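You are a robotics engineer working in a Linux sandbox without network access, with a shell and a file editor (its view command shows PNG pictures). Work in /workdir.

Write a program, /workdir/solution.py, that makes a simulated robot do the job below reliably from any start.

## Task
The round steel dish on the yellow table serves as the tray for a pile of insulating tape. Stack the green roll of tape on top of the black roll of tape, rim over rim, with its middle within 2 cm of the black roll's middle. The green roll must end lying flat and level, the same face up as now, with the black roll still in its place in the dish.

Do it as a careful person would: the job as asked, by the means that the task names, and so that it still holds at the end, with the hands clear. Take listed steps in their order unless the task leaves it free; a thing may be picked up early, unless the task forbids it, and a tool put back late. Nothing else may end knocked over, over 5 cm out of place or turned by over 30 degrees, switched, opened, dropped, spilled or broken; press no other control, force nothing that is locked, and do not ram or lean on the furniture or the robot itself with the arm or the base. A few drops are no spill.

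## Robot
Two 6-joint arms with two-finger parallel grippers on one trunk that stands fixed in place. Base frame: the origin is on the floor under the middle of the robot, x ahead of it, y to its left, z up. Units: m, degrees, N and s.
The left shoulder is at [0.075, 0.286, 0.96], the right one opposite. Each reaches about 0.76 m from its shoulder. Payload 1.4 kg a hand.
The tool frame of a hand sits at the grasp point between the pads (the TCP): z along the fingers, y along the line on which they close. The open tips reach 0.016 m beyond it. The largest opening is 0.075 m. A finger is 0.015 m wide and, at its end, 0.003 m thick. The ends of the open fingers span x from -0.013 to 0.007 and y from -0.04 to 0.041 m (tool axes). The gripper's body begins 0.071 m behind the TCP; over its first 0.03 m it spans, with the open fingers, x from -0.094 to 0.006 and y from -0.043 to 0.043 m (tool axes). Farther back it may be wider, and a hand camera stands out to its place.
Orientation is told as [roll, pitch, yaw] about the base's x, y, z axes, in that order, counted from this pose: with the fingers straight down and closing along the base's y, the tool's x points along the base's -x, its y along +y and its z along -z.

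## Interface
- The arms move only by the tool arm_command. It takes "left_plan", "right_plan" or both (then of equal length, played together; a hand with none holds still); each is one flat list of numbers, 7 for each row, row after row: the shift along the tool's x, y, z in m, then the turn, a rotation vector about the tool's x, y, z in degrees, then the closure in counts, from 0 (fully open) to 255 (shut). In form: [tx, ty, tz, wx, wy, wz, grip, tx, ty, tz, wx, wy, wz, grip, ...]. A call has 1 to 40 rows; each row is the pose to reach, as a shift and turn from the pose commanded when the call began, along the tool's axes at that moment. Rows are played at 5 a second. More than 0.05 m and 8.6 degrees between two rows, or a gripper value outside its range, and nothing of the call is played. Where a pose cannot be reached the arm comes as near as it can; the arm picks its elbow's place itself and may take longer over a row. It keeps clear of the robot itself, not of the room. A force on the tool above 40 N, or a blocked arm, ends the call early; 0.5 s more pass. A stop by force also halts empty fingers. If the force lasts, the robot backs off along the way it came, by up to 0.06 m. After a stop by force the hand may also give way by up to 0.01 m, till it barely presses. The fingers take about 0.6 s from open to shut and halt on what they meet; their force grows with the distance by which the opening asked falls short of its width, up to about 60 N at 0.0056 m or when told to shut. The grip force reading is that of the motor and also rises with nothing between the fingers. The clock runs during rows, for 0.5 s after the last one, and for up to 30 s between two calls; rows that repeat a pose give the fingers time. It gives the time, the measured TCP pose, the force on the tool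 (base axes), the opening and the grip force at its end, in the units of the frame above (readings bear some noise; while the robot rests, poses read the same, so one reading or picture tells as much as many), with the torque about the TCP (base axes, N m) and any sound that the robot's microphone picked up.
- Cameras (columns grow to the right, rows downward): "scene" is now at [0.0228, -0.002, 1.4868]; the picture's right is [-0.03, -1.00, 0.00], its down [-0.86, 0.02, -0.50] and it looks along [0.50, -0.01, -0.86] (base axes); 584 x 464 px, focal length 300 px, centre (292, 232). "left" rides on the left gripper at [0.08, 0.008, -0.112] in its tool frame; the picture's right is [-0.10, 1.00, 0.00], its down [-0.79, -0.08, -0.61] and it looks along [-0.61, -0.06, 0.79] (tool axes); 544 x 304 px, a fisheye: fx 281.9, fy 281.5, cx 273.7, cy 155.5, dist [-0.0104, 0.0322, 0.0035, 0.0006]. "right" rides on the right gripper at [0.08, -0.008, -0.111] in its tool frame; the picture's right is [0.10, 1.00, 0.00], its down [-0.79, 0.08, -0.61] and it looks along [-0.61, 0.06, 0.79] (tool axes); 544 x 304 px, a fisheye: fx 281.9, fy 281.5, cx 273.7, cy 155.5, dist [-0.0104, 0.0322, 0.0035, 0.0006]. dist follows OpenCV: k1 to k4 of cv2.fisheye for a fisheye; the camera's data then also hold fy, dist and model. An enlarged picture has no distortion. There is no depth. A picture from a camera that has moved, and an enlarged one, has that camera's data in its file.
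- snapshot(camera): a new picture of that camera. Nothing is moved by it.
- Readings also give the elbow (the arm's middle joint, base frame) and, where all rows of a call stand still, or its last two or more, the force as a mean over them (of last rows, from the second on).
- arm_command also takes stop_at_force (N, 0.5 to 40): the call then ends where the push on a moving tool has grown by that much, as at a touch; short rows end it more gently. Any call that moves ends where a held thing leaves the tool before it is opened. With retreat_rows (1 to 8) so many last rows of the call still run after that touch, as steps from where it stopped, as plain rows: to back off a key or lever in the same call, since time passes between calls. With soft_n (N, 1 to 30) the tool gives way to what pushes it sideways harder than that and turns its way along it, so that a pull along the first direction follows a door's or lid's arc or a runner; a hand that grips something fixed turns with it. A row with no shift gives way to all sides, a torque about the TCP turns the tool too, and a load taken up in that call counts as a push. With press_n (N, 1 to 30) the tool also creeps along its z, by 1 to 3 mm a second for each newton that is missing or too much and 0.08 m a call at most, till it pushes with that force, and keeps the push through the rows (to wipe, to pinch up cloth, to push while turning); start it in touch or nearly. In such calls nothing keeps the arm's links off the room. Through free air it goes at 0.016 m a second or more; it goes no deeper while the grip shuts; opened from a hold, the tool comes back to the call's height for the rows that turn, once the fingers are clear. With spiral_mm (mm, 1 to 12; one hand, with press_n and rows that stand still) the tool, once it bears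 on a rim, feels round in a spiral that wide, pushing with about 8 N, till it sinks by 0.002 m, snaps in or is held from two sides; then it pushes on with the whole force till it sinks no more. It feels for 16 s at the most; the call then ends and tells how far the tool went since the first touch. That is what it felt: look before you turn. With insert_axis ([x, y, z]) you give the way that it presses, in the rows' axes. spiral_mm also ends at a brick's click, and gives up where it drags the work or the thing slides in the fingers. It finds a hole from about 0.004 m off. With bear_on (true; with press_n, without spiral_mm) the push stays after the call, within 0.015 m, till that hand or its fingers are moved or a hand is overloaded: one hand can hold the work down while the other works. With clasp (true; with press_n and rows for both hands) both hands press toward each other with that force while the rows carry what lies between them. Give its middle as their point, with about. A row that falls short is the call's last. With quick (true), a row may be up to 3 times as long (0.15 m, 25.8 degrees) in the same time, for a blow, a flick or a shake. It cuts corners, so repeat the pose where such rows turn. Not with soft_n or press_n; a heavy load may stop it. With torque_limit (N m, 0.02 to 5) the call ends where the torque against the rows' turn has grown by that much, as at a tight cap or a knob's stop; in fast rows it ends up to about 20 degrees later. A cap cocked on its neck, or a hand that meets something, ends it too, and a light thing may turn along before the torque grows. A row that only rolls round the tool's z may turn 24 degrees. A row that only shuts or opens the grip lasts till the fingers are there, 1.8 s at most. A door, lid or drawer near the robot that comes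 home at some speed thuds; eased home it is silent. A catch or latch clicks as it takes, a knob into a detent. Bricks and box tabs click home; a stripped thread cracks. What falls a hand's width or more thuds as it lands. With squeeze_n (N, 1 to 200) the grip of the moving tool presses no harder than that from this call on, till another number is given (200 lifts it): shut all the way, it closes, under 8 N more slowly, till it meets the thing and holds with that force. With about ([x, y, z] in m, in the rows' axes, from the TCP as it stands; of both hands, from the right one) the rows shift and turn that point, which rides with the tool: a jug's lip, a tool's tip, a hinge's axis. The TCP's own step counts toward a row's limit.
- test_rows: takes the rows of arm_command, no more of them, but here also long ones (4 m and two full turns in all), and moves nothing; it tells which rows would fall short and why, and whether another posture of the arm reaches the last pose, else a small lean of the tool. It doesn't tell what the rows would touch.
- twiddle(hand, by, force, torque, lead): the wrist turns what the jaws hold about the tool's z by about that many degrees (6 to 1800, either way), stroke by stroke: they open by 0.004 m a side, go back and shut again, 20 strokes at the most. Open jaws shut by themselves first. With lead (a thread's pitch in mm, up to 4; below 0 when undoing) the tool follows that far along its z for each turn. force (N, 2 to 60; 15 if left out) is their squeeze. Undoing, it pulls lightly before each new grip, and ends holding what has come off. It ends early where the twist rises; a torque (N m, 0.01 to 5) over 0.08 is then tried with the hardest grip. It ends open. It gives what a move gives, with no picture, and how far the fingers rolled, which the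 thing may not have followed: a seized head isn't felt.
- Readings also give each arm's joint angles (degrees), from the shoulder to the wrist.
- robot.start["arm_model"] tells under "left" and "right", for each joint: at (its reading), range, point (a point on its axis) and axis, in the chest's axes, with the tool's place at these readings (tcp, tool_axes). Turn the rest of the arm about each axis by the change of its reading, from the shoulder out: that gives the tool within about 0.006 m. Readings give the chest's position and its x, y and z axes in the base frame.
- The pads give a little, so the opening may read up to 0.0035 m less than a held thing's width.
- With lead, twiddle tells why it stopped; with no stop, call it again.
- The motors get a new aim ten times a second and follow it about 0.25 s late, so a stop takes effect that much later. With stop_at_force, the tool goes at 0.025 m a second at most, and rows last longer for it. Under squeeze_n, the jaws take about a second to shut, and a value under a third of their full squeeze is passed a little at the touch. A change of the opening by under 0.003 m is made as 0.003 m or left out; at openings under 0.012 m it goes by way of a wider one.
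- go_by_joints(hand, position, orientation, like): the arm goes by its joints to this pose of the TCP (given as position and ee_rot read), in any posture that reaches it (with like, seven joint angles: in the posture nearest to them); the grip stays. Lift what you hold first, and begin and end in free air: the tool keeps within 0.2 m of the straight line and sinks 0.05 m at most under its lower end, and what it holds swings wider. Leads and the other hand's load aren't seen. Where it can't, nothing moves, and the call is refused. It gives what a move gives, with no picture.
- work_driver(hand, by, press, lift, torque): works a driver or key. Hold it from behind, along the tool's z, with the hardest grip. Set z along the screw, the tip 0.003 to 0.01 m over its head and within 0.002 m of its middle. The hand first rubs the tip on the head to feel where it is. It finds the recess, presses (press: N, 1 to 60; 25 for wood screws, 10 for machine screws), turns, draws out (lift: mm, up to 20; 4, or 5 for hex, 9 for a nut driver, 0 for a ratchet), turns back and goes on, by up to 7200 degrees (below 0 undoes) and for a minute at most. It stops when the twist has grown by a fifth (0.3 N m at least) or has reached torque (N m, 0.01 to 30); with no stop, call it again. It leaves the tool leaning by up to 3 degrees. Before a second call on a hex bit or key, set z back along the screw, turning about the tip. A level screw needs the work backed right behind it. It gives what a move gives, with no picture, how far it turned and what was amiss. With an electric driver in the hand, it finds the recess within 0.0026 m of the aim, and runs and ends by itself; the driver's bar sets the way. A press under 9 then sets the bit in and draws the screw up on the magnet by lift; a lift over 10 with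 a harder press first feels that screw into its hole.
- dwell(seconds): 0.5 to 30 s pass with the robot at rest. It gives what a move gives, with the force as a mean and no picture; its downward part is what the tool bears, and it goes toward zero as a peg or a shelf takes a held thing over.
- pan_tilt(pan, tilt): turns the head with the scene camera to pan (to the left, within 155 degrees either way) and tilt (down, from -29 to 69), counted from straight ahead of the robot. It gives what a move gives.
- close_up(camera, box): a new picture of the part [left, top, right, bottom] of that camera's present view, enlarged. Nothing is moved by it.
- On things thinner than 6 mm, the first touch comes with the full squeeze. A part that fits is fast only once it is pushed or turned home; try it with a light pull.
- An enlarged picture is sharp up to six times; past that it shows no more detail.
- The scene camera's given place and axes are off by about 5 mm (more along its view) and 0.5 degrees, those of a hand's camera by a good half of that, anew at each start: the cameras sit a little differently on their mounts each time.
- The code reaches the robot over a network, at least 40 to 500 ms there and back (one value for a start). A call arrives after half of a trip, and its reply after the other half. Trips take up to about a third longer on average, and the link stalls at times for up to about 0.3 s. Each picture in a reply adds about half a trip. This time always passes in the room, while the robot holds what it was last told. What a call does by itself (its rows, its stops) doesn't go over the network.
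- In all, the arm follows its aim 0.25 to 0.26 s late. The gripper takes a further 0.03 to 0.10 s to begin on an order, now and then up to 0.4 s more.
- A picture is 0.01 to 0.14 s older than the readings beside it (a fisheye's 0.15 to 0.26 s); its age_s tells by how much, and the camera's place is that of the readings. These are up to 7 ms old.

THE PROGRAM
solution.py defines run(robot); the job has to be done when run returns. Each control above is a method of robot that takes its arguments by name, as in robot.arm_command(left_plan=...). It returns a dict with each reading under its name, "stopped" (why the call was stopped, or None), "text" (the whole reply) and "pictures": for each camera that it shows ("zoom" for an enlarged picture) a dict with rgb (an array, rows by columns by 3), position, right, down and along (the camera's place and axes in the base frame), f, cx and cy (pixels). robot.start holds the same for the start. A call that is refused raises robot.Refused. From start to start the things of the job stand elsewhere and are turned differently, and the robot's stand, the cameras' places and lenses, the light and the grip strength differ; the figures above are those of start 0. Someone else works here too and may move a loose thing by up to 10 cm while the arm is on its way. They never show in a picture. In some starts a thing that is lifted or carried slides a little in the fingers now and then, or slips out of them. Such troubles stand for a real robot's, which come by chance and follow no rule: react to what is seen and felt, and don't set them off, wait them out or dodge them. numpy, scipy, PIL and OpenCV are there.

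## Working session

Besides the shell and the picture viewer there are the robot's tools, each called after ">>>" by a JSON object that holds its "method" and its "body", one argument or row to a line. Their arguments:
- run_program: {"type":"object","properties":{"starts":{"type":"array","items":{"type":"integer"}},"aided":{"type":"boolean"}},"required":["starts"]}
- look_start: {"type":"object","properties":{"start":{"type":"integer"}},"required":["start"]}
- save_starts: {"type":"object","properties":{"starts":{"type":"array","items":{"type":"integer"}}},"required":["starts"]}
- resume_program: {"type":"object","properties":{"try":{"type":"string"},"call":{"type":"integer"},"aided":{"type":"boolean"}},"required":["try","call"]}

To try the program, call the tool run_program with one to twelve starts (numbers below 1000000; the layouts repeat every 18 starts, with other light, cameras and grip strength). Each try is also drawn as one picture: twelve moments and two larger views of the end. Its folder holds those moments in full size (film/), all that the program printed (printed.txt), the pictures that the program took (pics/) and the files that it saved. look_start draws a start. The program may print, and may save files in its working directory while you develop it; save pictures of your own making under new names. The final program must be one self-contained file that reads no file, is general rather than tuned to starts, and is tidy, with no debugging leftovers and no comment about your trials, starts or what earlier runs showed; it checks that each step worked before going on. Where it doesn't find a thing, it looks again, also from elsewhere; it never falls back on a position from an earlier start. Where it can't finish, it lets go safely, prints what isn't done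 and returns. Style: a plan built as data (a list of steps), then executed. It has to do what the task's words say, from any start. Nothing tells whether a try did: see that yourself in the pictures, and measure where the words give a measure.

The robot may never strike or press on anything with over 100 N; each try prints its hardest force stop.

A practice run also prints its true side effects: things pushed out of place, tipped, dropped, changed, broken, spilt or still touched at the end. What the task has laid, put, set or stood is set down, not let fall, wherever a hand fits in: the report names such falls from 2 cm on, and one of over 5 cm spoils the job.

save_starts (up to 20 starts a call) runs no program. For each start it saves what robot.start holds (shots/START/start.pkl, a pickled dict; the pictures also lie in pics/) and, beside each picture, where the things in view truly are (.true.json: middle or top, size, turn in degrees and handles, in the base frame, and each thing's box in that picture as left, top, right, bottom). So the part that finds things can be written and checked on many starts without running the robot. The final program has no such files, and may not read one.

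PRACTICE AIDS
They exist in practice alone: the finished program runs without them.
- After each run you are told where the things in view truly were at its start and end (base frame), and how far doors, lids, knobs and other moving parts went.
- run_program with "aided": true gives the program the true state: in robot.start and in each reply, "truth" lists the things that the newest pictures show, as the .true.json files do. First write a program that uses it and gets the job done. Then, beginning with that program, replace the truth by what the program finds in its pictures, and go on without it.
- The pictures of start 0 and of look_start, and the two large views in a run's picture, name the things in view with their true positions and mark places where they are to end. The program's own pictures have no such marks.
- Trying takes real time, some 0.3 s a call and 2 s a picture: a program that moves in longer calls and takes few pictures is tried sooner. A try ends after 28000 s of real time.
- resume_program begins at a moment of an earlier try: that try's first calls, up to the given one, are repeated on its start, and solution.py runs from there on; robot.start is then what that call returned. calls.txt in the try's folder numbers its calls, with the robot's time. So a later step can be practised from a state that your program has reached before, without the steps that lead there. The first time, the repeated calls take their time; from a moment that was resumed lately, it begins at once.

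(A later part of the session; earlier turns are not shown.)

```bash
cd /workdir && wc -l core.py debug.py && sed -n 1,420p core.py
```

```text
  923 core.py
   49 debug.py
  972 total
"""Stack the green roll of tape on the black roll that lies in the steel dish.

The head camera finds both rolls and the free table. One hand takes the green roll across its
outside, leaning as far as the reach asks, and its own camera guides the last centimetres of both
the pick and the set-down. A roll that lies too far out is first pulled nearer with a fingertip.
"""
from collections import namedtuple
from functools import partial
from itertools import product

import cv2
import numpy as np
from scipy import ndimage
from scipy.optimize import least_squares
from scipy.spatial.transform import Rotation

# The things (m).
ROLL_RADIUS, ROLL_HEIGHT = 0.0311, 0.019
CORE_OUTER, CORE_INNER = 0.0204, 0.0173
DISH_RADIUS, DISH_HEIGHT, DISH_FLOOR = 0.075, 0.042, 0.014
CLUTTER_HEIGHT = 0.045

# The gripper (m, tool axes).
TIP = np.array([0.006, 0.0, 0.016])
PAD = np.array([0.0, 0.0, 0.009])
TIP_SPREAD = 0.0395
FINGER_SECTIONS = [(0.016, -0.005, 0.003), (-0.005, -0.025, 0.008), (-0.03, -0.047, 0.019),
                   (-0.06, -0.094, 0.031)]  # z, far x, thickness
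OPENING, LENS_HOUSING = 0.075, 0.011
OPEN, SHUT = 0, 255

# The way of working.
SQUEEZE = 50
TIP_CLEARANCE = 0.005
CARRY_HEIGHT = 0.06
ROUNDS = 14

UP = np.array([0.0, 0.0, 1.0])
FINGERS_DOWN = np.diag([-1.0, 1.0, -1.0])
ANGLES = np.linspace(0, 2 * np.pi, 72, endpoint=False)

Pose = namedtuple("Pose", "position axes")
Roll = namedtuple("Roll", "top normal")
Stance = namedtuple("Stance", "heading lean spin", defaults=[0])
Way = namedtuple("Way", "pose_of opening leans spins")
Step = namedtuple("Step", "name action arguments", defaults=[()])


class Setback(Exception):
    """A step did not work out: the job goes on from a fresh look at the table."""


# ---------------------------------------------------------------- geometry

def unit(v):
    return v / (np.linalg.norm(v, axis=-1, keepdims=True) + 1e-12)


def turn(axis, degrees):
    return cv2.Rodrigues(np.asarray(axis, float) * np.radians(degrees))[0]


def rotation_vector(matrix):
    return Rotation.from_matrix(matrix).as_rotvec(degrees=True)


def angle_between(a, b):
    return np.degrees(np.arccos(np.clip(a @ b, -1, 1)))


def swing(a, b):
    """The smallest rotation that takes direction a to direction b."""
    return turn(unit(np.cross(a, b)), angle_between(a, b))


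def level(v):
    return v * [1, 1, 0]


def direction(heading):
    return turn(UP, heading)[:, 0]


def spokes(normal, angles=ANGLES):
    a = unit(np.cross([0.0, 1.0, 0.0], normal))
    return np.outer(np.cos(angles), a) + np.outer(np.sin(angles), np.cross(normal, a))


def stance_axes(stance):
    """Tool axes with the fingers leaning from the vertical toward the heading."""
    return turn(UP, stance.heading) @ turn([0, -1, 0], stance.lean) @ FINGERS_DOWN @ turn(UP, stance.spin)


def shifted(pose, by):
    return Pose(pose.position + by, pose.axes)


def backed(pose, distance):
    return shifted(pose, -distance * pose.axes[:, 2])


def in_base(pose, roll):
    return Roll(pose.position + pose.axes @ roll.top, pose.axes @ roll.normal)


def in_tool(pose, roll):
    return Roll((roll.top - pose.position) @ pose.axes, roll.normal @ pose.axes)


def lies_flat(roll):
    return angle_between(roll.normal, UP) < 5


def near(point, distance):
    return lambda roll: np.linalg.norm(roll.top - point) < distance


def grasp_pose(roll, stance):
    """The pads on both sides of the roll's axis, the tips just above its lower face."""
    axes = swing(UP, roll.normal) @ stance_axes(stance)
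    depth = ROLL_HEIGHT - TIP_CLEARANCE + roll.normal @ axes @ (TIP - PAD)
    return Pose(roll.top - depth * roll.normal - axes @ PAD, axes)


def rest_pose(held, seat, stance):
    """The pose that sets the held roll (tool frame) on the point seat, its far side raised by stance.lean."""
    axes = swing(held.normal @ FINGERS_DOWN, UP) @ FINGERS_DOWN
    axes = turn(UP, stance.heading) @ turn([0, -1, 0], stance.lean) @ axes
    lift = ROLL_RADIUS * np.sin(np.radians(abs(stance.lean)))
    return Pose(seat + lift * UP - axes @ (held.top - ROLL_HEIGHT * held.normal), axes)


def hook_pose(roll, stance):
    """The shut fingertips dipped into the near side of the roll's hole."""
    axes = stance_axes(stance)
    point = roll.top - 0.005 * direction(stance.heading) - 0.005 * UP
    return Pose(point - axes @ [-0.001, 0, TIP[2]], axes)


# The ways to get hold of the roll, each with its leans in the order of preference.
GRASP = Way(grasp_pose, OPENING, sorted(range(10, 49, 2), key=lambda lean: abs(lean - 34)), (0,))
HOOK = Way(hook_pose, 0.0, range(38, 67, 4), (-90, 90))


# ---------------------------------------------------------------- pictures

class View:
    """A picture without distortion, with the place of its camera."""

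    def __init__(self, picture, camera=None):
        self.rgb = picture["rgb"].astype(np.float32)
        self.origin, self.axes = camera or camera_pose(picture)
        self.f = picture["f"]
        self.centre = np.array([picture["cx"], picture["cy"]]) - 0.5
        self.size = np.array(self.rgb.shape[1::-1])

    def project(self, points):
        v = (points - self.origin) @ self.axes
        return self.centre + self.f * v[..., :2] / np.maximum(v[..., 2:], 1e-3)

    def rays(self, pixels):
        v = (pixels - self.centre) / self.f
        return unit(np.c_[v, np.ones(len(v))] @ self.axes.T)

    def shows(self, pixels):
        return np.all((pixels > 2) & (pixels < self.size - 3), axis=-1)

    def colour(self, points):
        return np.median(sample(self.rgb, self.project(points)[None])[0], axis=0)


def camera_pose(picture):
    axes = np.array([picture[k] for k in ("right", "down", "along")]).T
    return Pose(np.array(picture["position"], float), Rotation.from_matrix(axes).as_matrix())


def sample(image, pixels):
    return cv2.remap(image, pixels.astype(np.float32), None, cv2.INTER_LINEAR, borderMode=cv2.BORDER_REPLICATE)


def is_green(rgb):
    return rgb[..., 1] > 1.13 * np.maximum(rgb[..., 0], rgb[..., 2]) + 3


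def is_yellow(rgb):
    red, green, blue = np.moveaxis(rgb, -1, 0)
    return (blue < 0.68 * red) & (green > 0.65 * red) & (green < 1.05 * red) & (red > 40)


def has_colour(view, roll, colour):
    face = view.colour(roll.top + (ROLL_RADIUS + CORE_OUTER) / 2 * spokes(roll.normal))
    if colour == "green":
        wall = view.colour(roll.top - np.outer([0.3, 0.5, 0.7], roll.normal) * ROLL_HEIGHT
                           + ROLL_RADIUS * unit(np.cross(np.cross(roll.normal, view.origin - roll.top), roll.normal)))
        return is_green(face) or is_green(wall)
    core = view.colour(roll.top + (CORE_OUTER + CORE_INNER) / 2 * spokes(roll.normal))
    return not is_green(face) and not is_yellow(face) and face[0] < 0.75 * core[0] and core[0] > core[2]


def circle_poses(rays, radius):
    """The two poses (centre from the camera, normal) of a circle seen along these rays, and the misfit."""
    mean = unit(rays.mean(axis=0))
    basis = swing(UP, mean)
    local = rays @ basis
    xy = local[:, :2] / local[:, 2:]
    scale = np.abs(xy).max()
    x, y = (xy / scale).T
    terms = np.c_[x * x, x * y, y * y, x, y]
    k = np.linalg.lstsq(terms, np.ones(len(x)), rcond=None)[0]
    misfit = np.std(terms @ k) / 2
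    k = k / scale ** np.array([2, 2, 2, 1, 1])
    cone = np.array([[k[0], k[1] / 2, k[3] / 2], [k[1] / 2, k[2], k[4] / 2], [k[3] / 2, k[4] / 2, -1]])
    (low, middle, high), vectors = np.linalg.eigh(cone)
    if middle <= 0:
        return [], misfit
    axis, _, across = (basis @ vectors).T
    g, h = np.sqrt((high - middle) / (high - low)), np.sqrt((middle - low) / (high - low))
    poses = []
    for sign in (1, -1):
        normal = sign * g * across + h * axis
        centre = radius / np.sqrt(-high * low) * (sign * g * low * across + h * high * axis)
        centre *= np.sign(centre @ mean)
        poses.append((centre, -normal * np.sign(normal @ centre)))
    return poses, misfit


def guesses_from_cores(view, up):
    """Rough poses of rolls, best first, from pale ellipses that may be their card cores."""
    red = cv2.GaussianBlur(view.rgb[..., 0], (0, 0), 0.7)
    guesses = []
    for threshold in np.geomspace(25, 190, 12):
        contours, tree = cv2.findContours((red > threshold).astype(np.uint8), cv2.RETR_CCOMP, cv2.CHAIN_APPROX_NONE)
        for index, contour in enumerate(contours):
            if tree[0, index, 3] >= 0 or not 30 < len(contour) < 1500:
                continue
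            hull = cv2.convexHull(contour)[:, 0]
            poses, misfit = circle_poses(view.rays(hull), CORE_OUTER) if len(hull) >= 12 else ([], 1)
            if poses and misfit < 0.04:
                centre, normal = max(poses, key=lambda pose: pose[1] @ up)
                if normal @ up > 0.6:
                    guesses.append((misfit, Roll(view.origin + centre, normal)))
    return [roll for _, roll in sorted(guesses, key=lambda guess: guess[0])]


def moved(roll, x):
    """The roll shifted by x[:3] (mm) and tilted by x[3:] (degrees)."""
    tilt = np.radians(x[3:]) @ spokes(roll.normal, np.array([0, np.pi / 2]))
    return Roll(roll.top + x[:3] / 1000, unit(roll.normal + tilt))


def guesses_from_green(view, up):
    """Rough poses of the green roll from the outlines of the largest green patches."""
    mask = ndimage.binary_opening(is_green(cv2.GaussianBlur(view.rgb, (0, 0), 1)), iterations=2)
    contours = cv2.findContours(mask.astype(np.uint8), cv2.RETR_EXTERNAL, cv2.CHAIN_APPROX_NONE)[0]
    sides = np.c_[np.cos(ANGLES), np.sin(ANGLES)].T
    guesses = []
    for contour in sorted(contours, key=cv2.contourArea, reverse=True)[:2]:
        if len(contour) < 60:
            continue
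        rays = view.rays(contour[:, 0])
        ray = unit(rays.mean(axis=0))
        distance = ROLL_RADIUS / np.linalg.norm(rays - ray, axis=1).max()
        first = Roll(view.origin + distance * ray + ROLL_HEIGHT / 2 * up, up)
        extents = (contour[:, 0] @ sides).max(axis=0)

        def misfit(x):
            roll = moved(first, x)
            rim = roll.top + ROLL_RADIUS * spokes(roll.normal)
            pixels = view.project(np.r_[rim, rim - ROLL_HEIGHT * roll.normal])
            return np.r_[(pixels @ sides).max(axis=0) - extents, x[3:] / 5]

        guesses.append(moved(first, least_squares(misfit, np.zeros(5), loss="soft_l1", max_nfev=40).x))
    return guesses


def edge_shifts(image, pixels, normals, width):
    """How far along each normal a grey image falls, or a colour image changes, most steeply; and where clearly so."""
    steps = np.linspace(-width, width, 41)
    line = pixels[:, None] + steps[:, None] * normals[:, None]
    fall = sample(image, line - normals[:, None]) - sample(image, line + normals[:, None])
    if image.ndim == 3:
        fall = np.linalg.norm(fall, axis=-1) * (1 - 0.5 * (steps / width) ** 2)
    peak = fall.max(axis=1)
    near_peak = np.abs(steps - steps[fall.argmax(axis=1)][:, None]) < 2
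    weight = np.clip(fall - 0.7 * peak[:, None], 0, None) * near_peak
    return weight @ steps / (weight.sum(axis=1) + 1e-9), peak > max(3, 0.1 * np.percentile(peak, 75))


def visible_edges(roll, sight, colour):
    """The edges that show from that side of the roll, as rows of (kind, radius, depth, angle, along the axis)."""
    height = sight @ roll.normal
    x, y = spokes(roll.normal, np.array([0, np.pi / 2])) @ sight
    edges = []
    if height > 0:
        edges += [(kind, radius, 0, angle, 0) for kind, radius in enumerate((CORE_OUTER, CORE_INNER)) for angle in ANGLES]
    if colour == "green":
        near = x * np.cos(ANGLES) + y * np.sin(ANGLES) > ROLL_RADIUS
        edges += [(2, ROLL_RADIUS, 0, angle, 0) for angle in ANGLES[near | (height > 0)]]
        edges += [(2, ROLL_RADIUS, ROLL_HEIGHT, angle, 0) for angle in ANGLES[near == (height > -ROLL_HEIGHT)]]
        if np.hypot(x, y) > 0.3 * np.linalg.norm(sight):
            half = np.arccos(min(1, ROLL_RADIUS / np.hypot(x, y)))
            edges += [(3, ROLL_RADIUS, depth, np.arctan2(y, x) + side * half, 1)
                      for side in (-1, 1) for depth in np.linspace(0.1, 0.9, 10) * ROLL_HEIGHT]
    return np.array(edges).reshape(-1, 5).T


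def fit_roll(view, guess, colour):
    """Fit the core's two edges, and a green roll's outline, to the picture: the roll and the share that fits."""
    red = cv2.GaussianBlur(view.rgb[..., 0], (0, 0), 0.8)
    colours = cv2.GaussianBlur(16 * np.sqrt(view.rgb), (0, 0), 1.0)
    x = np.zeros(5)
    for search in (0.003, 0.002, 0.001, 0.0008):
        roll = moved(guess, x)
        sight = view.origin - roll.top
        kind, radius, depth, angle, upright = visible_edges(roll, sight, colour)
        if len(kind) == 0:
            return guess, 0

        def outline(x, step=0.0):
            roll = moved(guess, x)
            out = radius[:, None] * spokes(roll.normal, angle + step * (1 - upright))
            return view.project(roll.top + out - np.outer(depth + 0.1 * step * upright, roll.normal))

        pixels = outline(x)
        middles = view.project(roll.top - np.outer(kind > 1, roll.normal) * ROLL_HEIGHT / 2)
        normals = unit(outline(x, 0.01) - pixels)[:, ::-1] * [1, -1]
        normals *= np.sign(np.sum(normals * (pixels - middles), axis=1))[:, None]
        scale = view.f / np.linalg.norm(sight)
        shifts, used = np.zeros(len(kind)), view.shows(pixels)
        for k, image in enumerate((red, -red, colours, colours)):
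            part = kind == k
            if part.any():
                shifts[part], clear = edge_shifts(image, pixels[part], normals[part], max(2.5, search * scale))
                used[part] &= clear

        def errors(x):
            return np.sum((outline(x) - pixels) * normals, axis=1) - shifts

        tolerance = max(1.2, 0.0004 * scale)
        x = least_squares(lambda x: np.r_[errors(x)[used], x[3:] / 10], x,
                          loss="cauchy", f_scale=0.6 * tolerance, max_nfev=20).x
    fits = used & (np.abs(errors(x)) < tolerance)
    outer, inner, rims, sides = (fits[kind == k].mean() if k in kind else 0 for k in range(4))
    weights = [np.clip(4 * unit(sight) @ roll.normal - 0.4, 1e-3, 1), 2 in kind, 0.4 * (3 in kind)]
    return moved(guess, x), np.average([min(outer, inner), rims, sides], weights=weights)


def find_roll(view, colour, up, is_likely, hints=()):
    """The roll of that colour that fits the picture best, or None, and the share of its edges that fits."""
    guesses = [roll for roll in guesses_from_cores(view, up) if is_likely(roll) and has_colour(view, roll, colour)]
    guesses = guesses[:4] + [Roll(hint.top + rise * up, hint.normal) for rise in (0, 0.003, -0.003, 0.006, -0.006)
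                             for hint in hints] + (guesses_from_green(view, up) if colour == "green" else [])
    best, best_share = None, 0.5
    for guess in filter(is_likely, guesses):
        roll, share = fit_roll(view, guess, colour)
        if share > best_share and is_likely(roll) and has_colour(view, roll, colour):
            best, best_share = roll, share
        if best_share > 0.85:
            break
    return best, best_share


def find_fingertip(red, expected):
    """The pixel of the dark fingertip that points up in the picture near the expected one, or None."""
    left, top = np.round(expected).astype(int) - [40, 36]
    patch = cv2.GaussianBlur(red, (0, 0), 1)[top:top + 84, left:left + 80]
    dark, light = np.percentile(patch[-10:], 20), np.percentile(patch[:12], 25)
    if light < 1.4 * dark + 10:
        return None
    labels = ndimage.label(patch < dark + 0.45 * (light - dark))[0]
    rows, columns = np.nonzero(labels == np.bincount(labels[-1], minlength=2)[1:].argmax() + 1)
    if len(rows) == 0 or rows.min() < 4:
        return None
    end = columns[rows < rows.min() + 6]
    return np.array([left + end.mean(), top + rows.min() - 0.5]) if np.ptp(end) < 22 else None


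class Table:
    """The free part of the table top, as the head camera shows it."""

    CELL, CORNER, CELLS = 0.005, np.array([0.0, -0.8]), (220, 320)

    def __init__(self, view, green, black):
        self.dish, self.seen_from = black.top, view.origin
        self.height = black.top[2] - ROLL_HEIGHT - DISH_FLOOR
        xy = self.CORNER + self.CELL * np.moveaxis(np.indices(self.CELLS), 0, -1)
        pixels = view.project(np.dstack([xy, np.full(self.CELLS, self.height)]))
        free = is_yellow(sample(view.rgb, pixels)) & view.shows(pixels)
        for top, radius in ((green.top, ROLL_RADIUS + 0.022), (black.top + 0.009 * UP, DISH_RADIUS + 0.015)):
            sight = top - view.origin
            covered = view.origin + sight * (self.height - view.origin[2]) / sight[2]
            for middle in (top, covered):
                free |= np.linalg.norm(xy - middle[:2], axis=-1) < radius
        free = ~ndimage.binary_opening(~free, iterations=2)
        self.to_border = ndimage.distance_transform_edt(free) * self.CELL
        self.to_clutter = ndimage.distance_transform_edt(free | ~ndimage.binary_fill_holes(free)) * self.CELL
        if free[ndimage.binary_fill_holes(free)].all():
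            self.to_clutter[:] = 1.0

    def lookup(self, grid, points):
        cells = (np.atleast_2d(points)[:, :2] - self.CORNER) / self.CELL
        return ndimage.map_coordinates(grid, cells.T, order=1, mode="nearest")

    def gaps(self, points):
        """The gap that a roll at each of these points leaves to the dish and to other things."""
        to_dish = np.linalg.norm(level(np.atleast_2d(points) - self.dish), axis=1) - DISH_RADIUS
        return np.minimum(to_dish, self.lookup(self.to_clutter, points)) - ROLL_RADIUS

    def shifts_to_free_spots(self, start):
        """Shifts from start toward the table's inner part. The near border is not trusted: legs look like the top."""
        ways = self.CORNER + 5 * self.CELL * np.argwhere(self.to_border[::5, ::5] > 0.14) - start[:2]
        shifts = [np.r_[length * unit(way), 0] for length in (0.04, 0.07, 0.1, 0.13, 0.16) for way in ways
                  if length < np.linalg.norm(way)]
        return [shift for shift in shifts if self.gaps(start + shift) > 0.03]

    def headroom(self, points):
        """The least height of these points above the table or above what lies in the dish."""
        in_dish = np.linalg.norm(level(points - self.dish), axis=1) < DISH_RADIUS
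        return (points[:, 2] - np.where(in_dish, self.dish[2], self.height)).min()
```

```bash
cd /workdir && sed -n 420,900p core.py
```

```text
    def room(self, points):
        """The least distance of these points from the dish's wall and from other things on the table."""
        height = points[:, 2] - self.height
        from_wall = np.abs(np.linalg.norm(level(points - self.dish), axis=1) - DISH_RADIUS + 0.004) - 0.004
        from_dish = np.maximum(from_wall, height - DISH_HEIGHT)
        from_clutter = np.maximum(self.lookup(self.to_clutter, points), height - CLUTTER_HEIGHT)
        return min(from_dish.min(), from_clutter.min())


# ---------------------------------------------------------------- the arms

class Chain:
    """An arm's joints, to tell which poses it reaches."""

    def __init__(self, start, hand):
        model = start["arm_model"][hand]
        chest, axes = np.array(start["chest position"]), np.array(start["chest axes"])
        joints = np.linalg.norm(model["axis"], axis=1) > 0.5
        self.limits = (np.array(model["range"]) - np.array(model["at"])[:, None])[joints] + [3, -3]
        self.points = chest + np.array(model["point"])[joints] @ axes
        self.axes = unit(np.array(model["axis"])[joints] @ axes)
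        self.tool = Pose(chest + np.array(model["tcp"]) @ axes, (np.array(model["tool_axes"]) @ axes).T)

    def heading_to(self, point):
        x, y, _ = point - self.points[0]
        return np.degrees(np.arctan2(y, x))

    def forward(self, angles):
        rotation, shift, points, axes = np.eye(3), np.zeros(3), [], []
        for point, axis, angle in zip(self.points, self.axes, angles):
            points.append(rotation @ point + shift)
            axes.append(rotation @ axis)
            rotation = rotation @ turn(axis, angle)
            shift = points[-1] - rotation @ point
        return Pose(rotation @ self.tool.position + shift, rotation @ self.tool.axes), np.array(points), np.array(axes)

    def reaches(self, pose):
        angles = np.zeros(len(self.axes))
        for _ in range(40):
            tool, points, axes = self.forward(angles)
            error = np.r_[pose.position - tool.position, 0.2 * cv2.Rodrigues(pose.axes @ tool.axes.T)[0][:, 0]]
            if np.linalg.norm(error) < 0.001:
                return True
            jacobian = np.vstack([np.cross(axes, tool.position - points).T, 0.2 * axes.T])
            step = np.degrees(np.linalg.solve(jacobian.T @ jacobian + 2e-4 * np.eye(len(angles)), jacobian.T @ error))
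            angles = np.clip(angles + step * min(1, 15 / np.abs(step).max()), *self.limits.T)
        return False


class Arm:
    """One arm with its camera. Its poses are true ones, as far as the camera has shown the readings' error."""

    def __init__(self, robot, hand):
        self.robot, self.hand = robot, hand
        self.chain = Chain(robot.start, hand)
        spot = self.chain.points[0] + [0.2, 0.03 if hand == "left" else -0.03, 0.08]
        self.rest = Pose(spot, stance_axes(Stance(0, 15)))  # out of the head camera's way
        self.grip = OPEN
        self.take_readings(robot.start)
        self.aim = self.reading
        picture = robot.start["pictures"][hand]
        camera = camera_pose(picture)
        self.mount = Pose((camera.position - self.reading.position) @ self.reading.axes,
                          self.reading.axes.T @ camera.axes)
        self.box = [int(picture["cx"]) - 110, 0, int(picture["cx"]) + 110, 220]
        self.skew = np.eye(3)  # the true tool axes in the read ones
        self.lens_shift = None  # the camera's true place less its given one
        self.brightest = 0

    @property
    def pose(self):
        return Pose(self.reading.position, self.reading.axes @ self.skew)

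    def take_readings(self, reply):
        axes = Rotation.from_euler("xyz", reply[self.hand + "_ee_rot"], degrees=True).as_matrix() @ FINGERS_DOWN
        self.reading = Pose(np.array(reply[self.hand + "_position"]), axes)
        self.width = reply[self.hand + "_gripper_width"]

    def reaches(self, pose, spare):
        outward = direction(self.chain.heading_to(pose.position))
        return self.chain.reaches(Pose(pose.position + spare * outward, pose.axes @ self.skew.T))

    def within_reach(self, goal):
        """The goal for the motors, drawn in a little where the arm would fall short of it."""
        outward = direction(self.chain.heading_to(goal.position))
        for less in np.arange(0, 0.021, 0.002):
            if self.chain.reaches(shifted(goal, (0.003 - less) * outward)):
                return shifted(goal, -less * outward)
        raise Setback(f"the {self.hand} arm does not reach that far")

    def housing(self):
        corners = np.array(list(product((-1, 1), (-1, 1), (-2, 0))))
        return self.mount.position + LENS_HOUSING * corners @ self.mount.axes.T

    def hull(self, opening):
        """Points on the fingers and the camera, in tool axes."""
        fingers = [(x, side * (opening / 2 + thickness), z) for z, far, thickness in FINGER_SECTIONS
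                   for x in np.linspace(TIP[0], far, 3) for side in (-1, 1)]
        return np.r_[fingers, self.housing(), [self.mount.position * [0.5, 1, 1]]]

    def command(self, rows, **options):
        plan = [float(value) for row in rows for value in row]
        reply = self.robot.arm_command(**{self.hand + "_plan": plan}, **options)
        self.take_readings(reply)
        if reply["stopped"] or "out of reach" in reply["text"]:
            self.aim = self.reading
        if reply["stopped"]:
            raise Setback(f"the {self.hand} arm stopped: {reply['stopped']}")

    def move(self, pose, speed=0.2, trim=False):
        """Go straight to the pose; with trim, also make up for how far the arm now rests from its aim."""
        goal = Pose(pose.position, pose.axes @ self.skew.T)
        if trim:
            goal = shifted(goal, np.clip(self.aim.position - self.reading.position, -0.015, 0.015))
        goal = self.within_reach(goal)
        shift = (goal.position - self.aim.position) @ self.aim.axes
        twist = rotation_vector(self.aim.axes.T @ goal.axes)
        count = min(int(max(np.linalg.norm(shift) * 6 / speed, np.linalg.norm(twist) / 5)) + 2, 38)
        time = np.linspace(0, 1, count + 1)[1:]
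        shares = [*(time - 0.4 * np.sin(2 * np.pi * time) / (2 * np.pi)), 1]
        self.aim = goal
        self.command([[*(share * shift), *(share * twist), self.grip] for share in shares])
        astray = rotation_vector(self.reading.axes.T @ goal.axes)
        if np.linalg.norm(self.reading.position - goal.position) > 0.045 or np.linalg.norm(astray) > 10:
            raise Setback(f"the {self.hand} arm does not get where it is sent")

    def set_grip(self, grip):
        self.grip = grip
        self.command([[0, 0, 0, 0, 0, 0, grip]] * 4, squeeze_n=SQUEEZE)
        if grip == OPEN and self.width < OPENING - 0.005:
            raise Setback(f"the {self.hand} hand does not open")

    def view(self):
        """What the hand camera shows now, in tool axes."""
        picture = self.robot.close_up(camera=self.hand, box=self.box)["pictures"]["zoom"]
        camera = camera_pose(picture)
        axes = camera.axes @ self.mount.axes.T
        self.reading = Pose(camera.position - axes @ self.mount.position, axes)
        if self.lens_shift is None and self.width > OPENING - 0.001:
            self.calibrate(View(picture, self.mount))
        return View(picture, self.mount if self.lens_shift is None else shifted(self.mount, self.lens_shift))

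    def calibrate(self, view):
        """Find where the camera truly sits from the open fingertips, which stay dark in every picture."""
        self.brightest = np.maximum(self.brightest, view.rgb[..., 0])
        tips = TIP + np.outer([-1, 1], [0, TIP_SPREAD, 0])
        pixels = [find_fingertip(self.brightest, pixel) for pixel in view.project(tips)]
        if all(pixel is not None for pixel in pixels):
            fit = least_squares(lambda x: (view.project(tips - x / 1000) - pixels).ravel(), np.zeros(3))
            if np.abs(fit.fun).max() < 1.5 and np.linalg.norm(fit.x) < 13:
                self.lens_shift = fit.x / 1000

    def locate(self, view, colour, expected, may_hide=False):
        """The roll near the expected place. One that lies flat also shows how the hand truly leans."""
        hint = in_tool(self.pose, expected)
        seen, share = find_roll(view, colour, hint.normal, near(hint.top, 0.06), [hint])
        if may_hide and share < 0.7:
            return expected
        if seen is None:
            raise Setback(f"the {self.hand} hand does not see the {colour} roll where it lay")
        if share > 0.8 and lies_flat(expected) and angle_between(seen.normal, UP @ self.reading.axes) < 12:
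            self.skew = self.skew @ swing(seen.normal, UP @ self.pose.axes)
        roll = in_base(self.pose, seen)
        return Roll(roll.top, UP) if lies_flat(expected) and lies_flat(roll) else roll

    def holds(self):
        return self.grip == SHUT and self.width > 0.005

    def held_roll(self, view, before):
        """The green roll between the fingers, in tool axes; as it was before where it is hidden."""
        if not self.holds():
            raise Setback("the green roll is not between the fingers")
        seen, share = find_roll(view, "green", before.normal, near(PAD, 0.04), [before])
        return seen if share > 0.7 else before


# ---------------------------------------------------------------- the job

class Job:
    def __init__(self, robot):
        self.robot = robot
        self.arms = [Arm(robot, hand) for hand in ("left", "right")]
        self.green = self.black = self.table = None  # as the head camera saw them
        self.offset = np.zeros(3)  # where a hand finds a thing, less where the head camera does
        self.arm = self.stance = None
        self.target = self.seat = None  # the green and the black roll as the hand saw them
        self.held = None  # the gripped roll, in tool axes
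        self.pile_checked = False

    # ----- looking at the table

    def zoom(self, view, point, half_size):
        pixel = view.project(point)
        half = half_size * view.f / np.linalg.norm(point - view.origin) * view.size / view.size[1]
        half = np.maximum(half, view.size / 12)
        if not view.shows(pixel):
            return None
        pixel = np.clip(pixel, half, view.size - half)
        box = [int(value) for value in (*(pixel - half), *(pixel + half))]
        return View(self.robot.close_up(camera="scene", box=box)["pictures"]["zoom"])

    def search(self, view):
        """Look through the space within reach, part by part, then closely at each roll found."""
        shoulder = np.mean([arm.chain.points[0] for arm in self.arms], axis=0)
        found = {}

        def is_likely(roll):
            return abs(roll.top[2] - shoulder[2] + 0.15) < 0.2

        for ahead, aside in ((0.5, 0), (0.55, -0.3), (0.55, 0.3), (0.3, 0.25), (0.3, -0.25), (0.8, 0)):
            part = self.zoom(view, shoulder + [ahead, aside, -0.15], 0.24)
            for colour in sorted({"green", "black"} - set(found)) if part else ():
                rough = find_roll(part, colour, UP, is_likely)[0]
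                close = rough and self.zoom(view, rough.top, 0.1)
                roll = close and find_roll(close, colour, UP, is_likely, [rough])[0]
                if roll:
                    found[colour] = Roll(roll.top, UP if lies_flat(roll) else roll.normal)
            if "green" in found and self.black and near(self.black.top, 2 * ROLL_RADIUS)(found["green"]):
                found.setdefault("black", self.black)
            if len(found) == 2:
                break
        return found

    def survey(self):
        """Find both rolls and the free table; where one is missing, look again from another side."""
        for pan, tilt in ((0, 52), (25, 58), (-25, 58), (0, 40)):
            self.robot.pan_tilt(pan=pan, tilt=tilt)
            view = View(self.robot.snapshot(camera="scene")["pictures"]["scene"])
            found = self.search(view)
            if len(found) == 2:
                self.green, self.black = found["green"], found["black"]
                self.table = Table(view, self.green, self.black)
                return
        raise Setback("the head camera does not find both rolls")

    def is_stacked(self):
        """Whether the green roll lay flat over the black one, judged across the head camera's line of sight."""
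        miss = self.green.top - ROLL_HEIGHT * UP - self.black.top
        across = np.linalg.norm(np.cross(miss, unit(self.black.top - self.table.seen_from)))
        return lies_flat(self.green) and across < (0.025 if self.pile_checked else 0.009)

    def clear_view(self):
        for arm in self.arms:
            if np.linalg.norm(arm.reading.position - arm.rest.position) > 0.04:
                if arm.reading.position[2] < arm.rest.position[2] - 0.11:
                    arm.move(shifted(backed(arm.pose, 0.04), 0.05 * UP))
                arm.move(arm.rest)

    # ----- choosing how to work

    def cost_of(self, arm, pose, opening):
        """What speaks against a pose: little room round the hand, or the dish before its camera."""
        room = self.table.room(pose.position + arm.hull(opening) @ pose.axes.T)
        if room < 0.004 or self.table.headroom(pose.position + arm.housing() @ pose.axes.T) < 0.012:
            return np.inf
        sight = np.linspace(arm.mount.position, TIP, 25)[:-5]
        return 1500 * max(0, 0.025 - room) + 8 * (self.table.room(pose.position + sight @ pose.axes.T) < 0.003)

    def best_stance(self, arm, point, pose_of, opening, lean_costs, spins, spare):
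        """The cheapest stance toward the point that is within reach, with its cost."""
        rated = []
        for (lean, cost), swerve, spin in product(lean_costs, (0, -12, 12, -24, 24, -36, 36, -50, 50), spins):
            stance = Stance(arm.chain.heading_to(point) + swerve, lean, spin)
            rated.append((cost + 0.25 * abs(swerve) + self.cost_of(arm, pose_of(stance), opening), stance))
        for cost, stance in sorted(rated):
            if cost < np.inf and arm.reaches(shifted(pose_of(stance), self.offset), spare):
                return cost, stance
        return np.inf, None

    def choose_rest(self, arm, held, seat, spare):
        lean_costs = [(lean, 2.5 * lean) for lean in (0, 2, 4, 6)]
        return self.best_stance(arm, seat, partial(rest_pose, held, seat), OPENING, lean_costs, [0], spare)

    def choose(self, way, arms, spins, spare):
        """The best arm and stance to get hold of the green roll; a grasp must also reach the black roll."""
        best = (np.inf, None, None)
        for lean, arm in product(way.leans, arms):
            lean_cost = abs(lean - way.leans[0])
            if lean_cost >= best[0]:
                break
            pose_of = partial(way.pose_of, self.green)
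            cost, stance = self.best_stance(arm, self.green.top, pose_of, way.opening, [(lean, lean_cost)], spins, spare)
            if cost < best[0] and way is GRASP:
                cost += self.choose_rest(arm, in_tool(pose_of(stance), self.green), self.black.top, spare)[0]
            best = min(best, (cost, arm, stance), key=lambda entry: entry[0])
        return best[1:]

    def choose_slide(self):
        """The short slide that brings the green roll well within the arm's reach."""
        arm, start = self.arm, hook_pose(self.green, self.stance)

        def cost(slide):
            distance = np.linalg.norm(level(self.green.top + slide - arm.chain.points[0]))
            return max(distance, 0.62) + 0.15 * np.linalg.norm(slide)

        def suits(shift):
            pose = shifted(start, shift)
            return (self.table.gaps(self.green.top + shift) > min(0.02, self.table.gaps(self.green.top) - 0.002)
                    and self.cost_of(arm, pose, 0) < np.inf and arm.reaches(shifted(pose, self.offset), 0))

        for slide in sorted(self.table.shifts_to_free_spots(self.green.top), key=cost):
            if all(suits(share * slide) for share in (0.25, 0.5, 0.75, 1)):
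                return slide
        raise Setback("there is no free table to pull the green roll onto")

    def plan(self):
        """The steps that the table calls for, as it was last seen."""
        self.pile_checked = False
        self.arm, self.stance = self.choose(GRASP, self.arms, GRASP.spins, 0.012)
        if self.arm:
            return [Step("come near the green roll", self.come_near, (GRASP,)),
                    Step("look closely at it", self.inspect, (GRASP,)),
                    Step("put the fingers round it", self.close_in, (GRASP,)),
                    Step("grip it", self.grip),
                    Step("lift it", self.lift),
                    Step("carry it over the black roll", self.carry),
                    Step("set it down", self.set_down),
                    Step("let go", self.let_go),
                    Step("check the pile", self.check_pile)]
        self.arm, self.stance = self.choose(HOOK, self.arms, HOOK.spins, 0.006)
        if self.arm:
            return [Step("come near the green roll", self.come_near, (HOOK,)),
                    Step("shut the fingers", self.arm.set_grip, (SHUT,)),
                    Step("look closely at the roll", self.inspect, (HOOK,)),
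                    Step("dip the fingertips into it", self.close_in, (HOOK,)),
                    Step("pull it nearer", self.pull),
                    Step("lift the fingers out of it", self.let_go_safely)]
        raise Setback("neither arm reaches the green roll")

    # ----- the steps

    def follow_target(self):
        """Look at the green roll again; it has to lie where it lay."""
        before, self.target = self.target, self.arm.locate(self.arm.view(), "green", self.target)
        if not near(before.top, 0.015)(self.target):
            raise Setback("the green roll has moved")

    def come_near(self, way):
        arm = self.arm
        self.target = Roll(self.green.top + self.offset, self.green.normal)
        arm.move(backed(way.pose_of(self.target, self.stance), 0.14))
        self.target = arm.locate(arm.view(), "green", self.target)
        if not near(self.green.top, 0.035)(self.target):
            raise Setback("the green roll has moved")

    def inspect(self, way):
        """Measure the roll's place with the hand camera, and choose the stance again with that."""
        arm = self.arm
        arm.move(backed(way.pose_of(self.target, self.stance), 0.1))
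        self.follow_target()
        self.offset = self.target.top - self.green.top
        stance = self.choose(way, [arm], [self.stance.spin], 0.006)[1]
        if stance is None:
            raise Setback("the green roll lies too far out for this stance")
        self.stance = stance
        arm.move(backed(way.pose_of(self.target, stance), 0.07))
        self.follow_target()

    def close_in(self, way):
        """Line up just short of the roll, then go the rest of the way."""
        arm = self.arm
        for distance in (0.037, 0.033, 0.03):
            arm.move(backed(way.pose_of(self.target, self.stance), distance), speed=0.08, trim=True)
            self.follow_target()
            miss = (way.pose_of(self.target, self.stance).position - arm.pose.position) @ arm.pose.axes
            if abs(miss[1]) < 0.003 and abs(miss[0]) < 0.006:
                break
        arm.move(way.pose_of(self.target, self.stance), speed=0.04, trim=True)

    def grip(self):
        arm = self.arm
        for last in (False, False, True):
            self.target = arm.locate(arm.view(), "green", self.target, may_hide=True)
            pose = grasp_pose(self.target, self.stance)
            miss = pose.position - arm.pose.position
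            if np.linalg.norm(miss) > (0.012 if last else 0.02):
                raise Setback("the fingers are not round the green roll")
            too_high = -miss @ self.target.normal
            if last or too_high < 0.003 and np.linalg.norm(miss + too_high * self.target.normal) < 0.006:
                break
            arm.move(pose, speed=0.04, trim=True)
        arm.set_grip(SHUT)
        if abs(arm.width - 2 * ROLL_RADIUS) > 0.007:
            raise Setback("the fingers have not shut on the green roll")
        self.held = in_tool(arm.pose, self.target)

    def lift(self):
        """Raise the roll above the dish's rim; the arm lags on its way up, so measure how far it got."""
        arm, heading = self.arm, direction(self.stance.heading)
        height = self.table.height + self.offset[2] + CARRY_HEIGHT
        for trim, back in ((False, 0.012), (True, 0.004), (True, 0.004)):
            roll = in_base(arm.pose, self.held)
            lowest = (roll.top - ROLL_HEIGHT * roll.normal + ROLL_RADIUS * spokes(roll.normal))[:, 2].min()
            if lowest > height - 0.005:
                return
            arm.move(shifted(arm.pose, (height - lowest) * UP - back * heading), speed=0.08, trim=trim)
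            self.held = arm.held_roll(arm.view(), self.held)

    def over_seat(self, height):
        """The pose that holds the green roll level at that height above the black one."""
        stance = self.choose_rest(self.arm, self.held, self.black.top, 0.005)[1]
        if stance is None:
            raise Setback("the green roll cannot be set down as it is held")
        self.stance = stance
        return shifted(rest_pose(self.held, self.seat.top, stance), height * UP)

    def carry(self):
        arm = self.arm
        self.seat = Roll(self.black.top + self.offset, UP)
        for height, back in ((0.045, 0.02), (0.03, 0.005)):
            pose = self.over_seat(height)
            arm.move(shifted(pose, -back * direction(self.stance.heading)), speed=0.12, trim=True)
            view = arm.view()
            self.held = arm.held_roll(view, self.held)
            hidden = arm.pose.position[2] < pose.position[2] - 0.005
            self.seat = arm.locate(view, "black", self.seat, may_hide=hidden and height < 0.04)
            if near(self.black.top + self.offset, 0.015)(self.seat):
                self.offset = self.seat.top - self.black.top
            else:
                self.black = Roll(self.seat.top - self.offset, UP)
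                self.table.dish = self.black.top

    def set_down(self):
        arm = self.arm
        for height in (0.012, -0.002, -0.003, -0.004):
            pose = self.over_seat(height)
            arm.move(pose, speed=0.03, trim=True)
            self.held = arm.held_roll(arm.view(), self.held)
            miss = arm.pose.position - rest_pose(self.held, self.seat.top, self.stance).position
            if miss[2] < 0.002 and (height < 0 or np.linalg.norm(level(miss)) < 0.005):
                break
        if np.linalg.norm(level(miss)) > 0.012 or miss[2] > 0.008:
            raise Setback("the green roll does not come to rest on the black one")

    def let_go(self):
        arm = self.arm
        self.held = None
        arm.set_grip(OPEN)
        arm.move(shifted(backed(arm.pose, 0.05), 0.02 * UP), speed=0.06)

    def check_pile(self):
        expected, skew = Roll(self.seat.top + ROLL_HEIGHT * UP, UP), self.arm.skew
        roll = self.arm.locate(self.arm.view(), "green", expected)
        tilt = np.linalg.norm(rotation_vector(skew.T @ self.arm.skew)) + angle_between(roll.normal, UP)
        miss = roll.top - expected.top
        if np.linalg.norm(level(miss)) > 0.012 or abs(miss[2]) > 0.008 or tilt > 5:
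            raise Setback("the green roll does not lie squarely on the black one")
        self.pile_checked = True

    def pull(self):
        self.arm.move(shifted(hook_pose(self.target, self.stance), self.choose_slide()), speed=0.04, trim=True)

    def put_aside(self):
        """Lower the held roll onto the free table, near where it was taken from."""
        arm, start = self.arm, np.r_[self.green.top[:2], self.table.height]
        shifts = [np.zeros(3)] * int(self.table.gaps(start) > 0.01) + self.table.shifts_to_free_spots(start)
        stances = ((shift, self.choose_rest(arm, self.held, start + shift, 0.005)[1]) for shift in shifts[::10])
        shift, stance = next((entry for entry in stances if entry[1]), (None, None))
        if stance is None:
            raise Setback("there is no free table within reach")
        pose = rest_pose(self.held, start + shift + self.offset, stance)
        self.lift()
        arm.move(shifted(pose, CARRY_HEIGHT * UP), speed=0.12, trim=True)
        arm.move(shifted(pose, 0.015 * UP), speed=0.06)
        arm.move(shifted(pose, -0.003 * UP), speed=0.03, trim=True)

    def let_go_safely(self):
        """Free the hand: a lifted roll is set down first, and empty fingers rise before they open."""
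        arm = self.arm
        if arm is None or arm.grip == OPEN:
            return
        arm.set_grip(SHUT)
        if not arm.holds():
            arm.move(shifted(backed(arm.pose, 0.01), 0.06 * UP), speed=0.08)
        elif self.held:
            self.put_aside()
        self.let_go()


def execute(robot, steps):
```

```bash
cd /workdir && cat debug.py summ.py t4.py; ls runs | tail -30
```

```text
# ======== development only
np.set_printoptions(precision=1, suppress=True, linewidth=200)
_T = {"t": 0, "truth": None, "n": 0}
_F = open("log.txt", "w")
def _log(*a): print(*a, file=_F, flush=True)
class _Spy:
    def __init__(s, r): s.r = r; s.start = r.start; s.Refused = r.Refused
    def __getattr__(s, k):
        def f(**kw):
            out = getattr(s.r, k)(**kw); _T["n"] += 1
            _T["t"] = out.get("time_s", _T["t"]); _T["reply"] = out
            if "out of reach" in out["text"]: _log("  SHORT", [l for l in out["text"].split("\n") if "out of reach" in l])
            if out.get("truth"): _T["truth"] = out["truth"]
            return out
        return f
def _tr():
    return " | ".join(f"{o['centre']} tilt {o['tilt']}" for o in _T["truth"] or [] if o["name"] == "insulating tape")
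def _wrap(cls, name, after):
    old = getattr(cls, name)
    def new(self, *a, **k):
        try: out = old(self, *a, **k)
        except Setback as e:
            _log("   SETBACK", name, e, _tr()); raise
        after(self, out, *a, **k); return out
    setattr(cls, name, new)
_wrap(Arm, "move", lambda s, o, pose, **k: _log(f"  #{_T['n']} {_T['t']} move {s.hand[0]} to", pose.position * 1e3, "err", (s.pose.position - pose.position) * 1e3, rotation_vector(s.pose.axes @ pose.axes.T), "F", _T["reply"][s.hand + "_force"], "w", s.width, "elb", _T["reply"][s.hand + "_joint angles"][3]))
_wrap(Arm, "set_grip", lambda s, o, g: _log(f"  #{_T['n']} grip", g, s.width, _T["reply"][s.hand + "_grasp_force"], _tr()))
_wrap(Arm, "locate", lambda s, o, v, c, e, **k: _log(f"  #{_T['n']} locate", c, o.top * 1e3, "skew", rotation_vector(s.skew), "share", round(_T["share"], 2), _tr()))
_wrap(Arm, "held_roll", lambda s, o, v, b: _log(f"  #{_T['n']} held", o.top * 1e3, "lean/roll", np.degrees([np.arctan2(-o.normal[0], -o.normal[2]), np.arcsin(o.normal[1])]), "base", in_base(s.pose, o).top * 1e3, "share", round(_T["share"], 2), _tr()))
_wrap(Arm, "calibrate", lambda s, o, v: _log("  calib", s.hand, None if s.lens_shift is None else s.lens_shift * 1e3))
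_wrap(Job, "survey", lambda s, o: _log(f"  #{_T['n']} survey green", s.green.top * 1e3, s.green.normal * 57, "black", s.black.top * 1e3, _tr()))
_wrap(Job, "plan", lambda s, o: _log("PLAN", len(o), s.arm.hand, np.array(s.stance), "swerve", round(s.stance.heading - s.arm.chain.heading_to(s.green.top))))
_find = find_roll
def find_roll(*a):
    r = _find(*a); _T["share"] = r[1] if r[0] else 0; return r
_exec = execute
def execute(robot, steps):
    for st in steps:
        stance = getattr(st.action.__self__, "stance", None)
        _log(f"STEP #{_T['n']}", st.name, "" if stance is None else np.array(stance))
        try: _exec(robot, [st])
        except Setback as e:
            _log("SETBACK", e); raise
_wrap(Job, "choose_slide", lambda s, o: _log("  slide", o * 1e3))
_run = run
def run(robot):
    _run(_Spy(robot))
import sys,glob,re
for D in sorted(glob.glob(f'runs/{sys.argv[1]}_start*'),key=lambda d:int(d.split('start')[1])):
    L=open(D+'/log.txt').read().split('\n')
    plans=[' '.join(l.replace('[',' ').replace(']',' ').split()[i] for i in (1,2,4,7)) for l in L if l.startswith('PLAN')]
    g=[re.search(r'\[([^\[\]]*)\] tilt',l) for l in L if 'survey green' in l]
    sh=[float(re.search(r'share ([\d.]+)',l).group(1)) for l in L if 'share' in l]
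    err=[[float(v) for v in re.search(r'err \[(.*?)\]',l).group(1).split()] for l in L if ' move ' in l and 'err' in l]
    print(D[5:],plans,'minshare',sorted(sh)[:2],'zerr',min(e[2] for e in err),max(e[2] for e in err),'short',sum('SHORT' in l for l in L),'nocal',sum('calib' in l and 'None' in l for l in L),[m.group(1) for m in g if m][1:-1])
from core import *
import kin,time
class R: pass
for i in range(18):
    r=R(); r.start=kin.load(i); T=kin.truth(i); j=Job(r)
    j.green=Roll(T['green']+0.0095*UP,UP); j.black=Roll(T['black']+0.0095*UP,UP)
    v=View(r.start['pictures']['scene']); v.rgb[:]=[200,160,50]
    j.table=Table(v,j.green,j.black); t=time.time()
    try:
        p=j.plan(); a=j.arm
        rest=j.choose_rest(a,in_tool(grasp_pose(j.green,j.stance),j.green),j.black.top,0.01) if len(p)>7 else None
        if len(p)<7: print('slide',j.choose_slide().round(3))
        print(i,len(p),a.hand,j.stance.lean,j.stance.spin,round(j.stance.heading-a.chain.heading_to(j.green.top)),rest and (round(rest[0],1),rest[1].lean,round(rest[1].heading-a.chain.heading_to(j.black.top))),round(time.time()-t,1))
    except Setback as e: print(i,e)
005_start0
005_start4
006_start10
006_start13
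006_start17
006_start3
006_start4
006_start5
007_start11
007_start14
007_start15
007_start7
007_start8
008_start0
009_start10
009_start15
009_start17
009_start21
009_start23
009_start7
010_start21
011_start21
012_start19
012_start20
012_start21
012_start24
012_start27
012_start30
012_start34
012_start35
```

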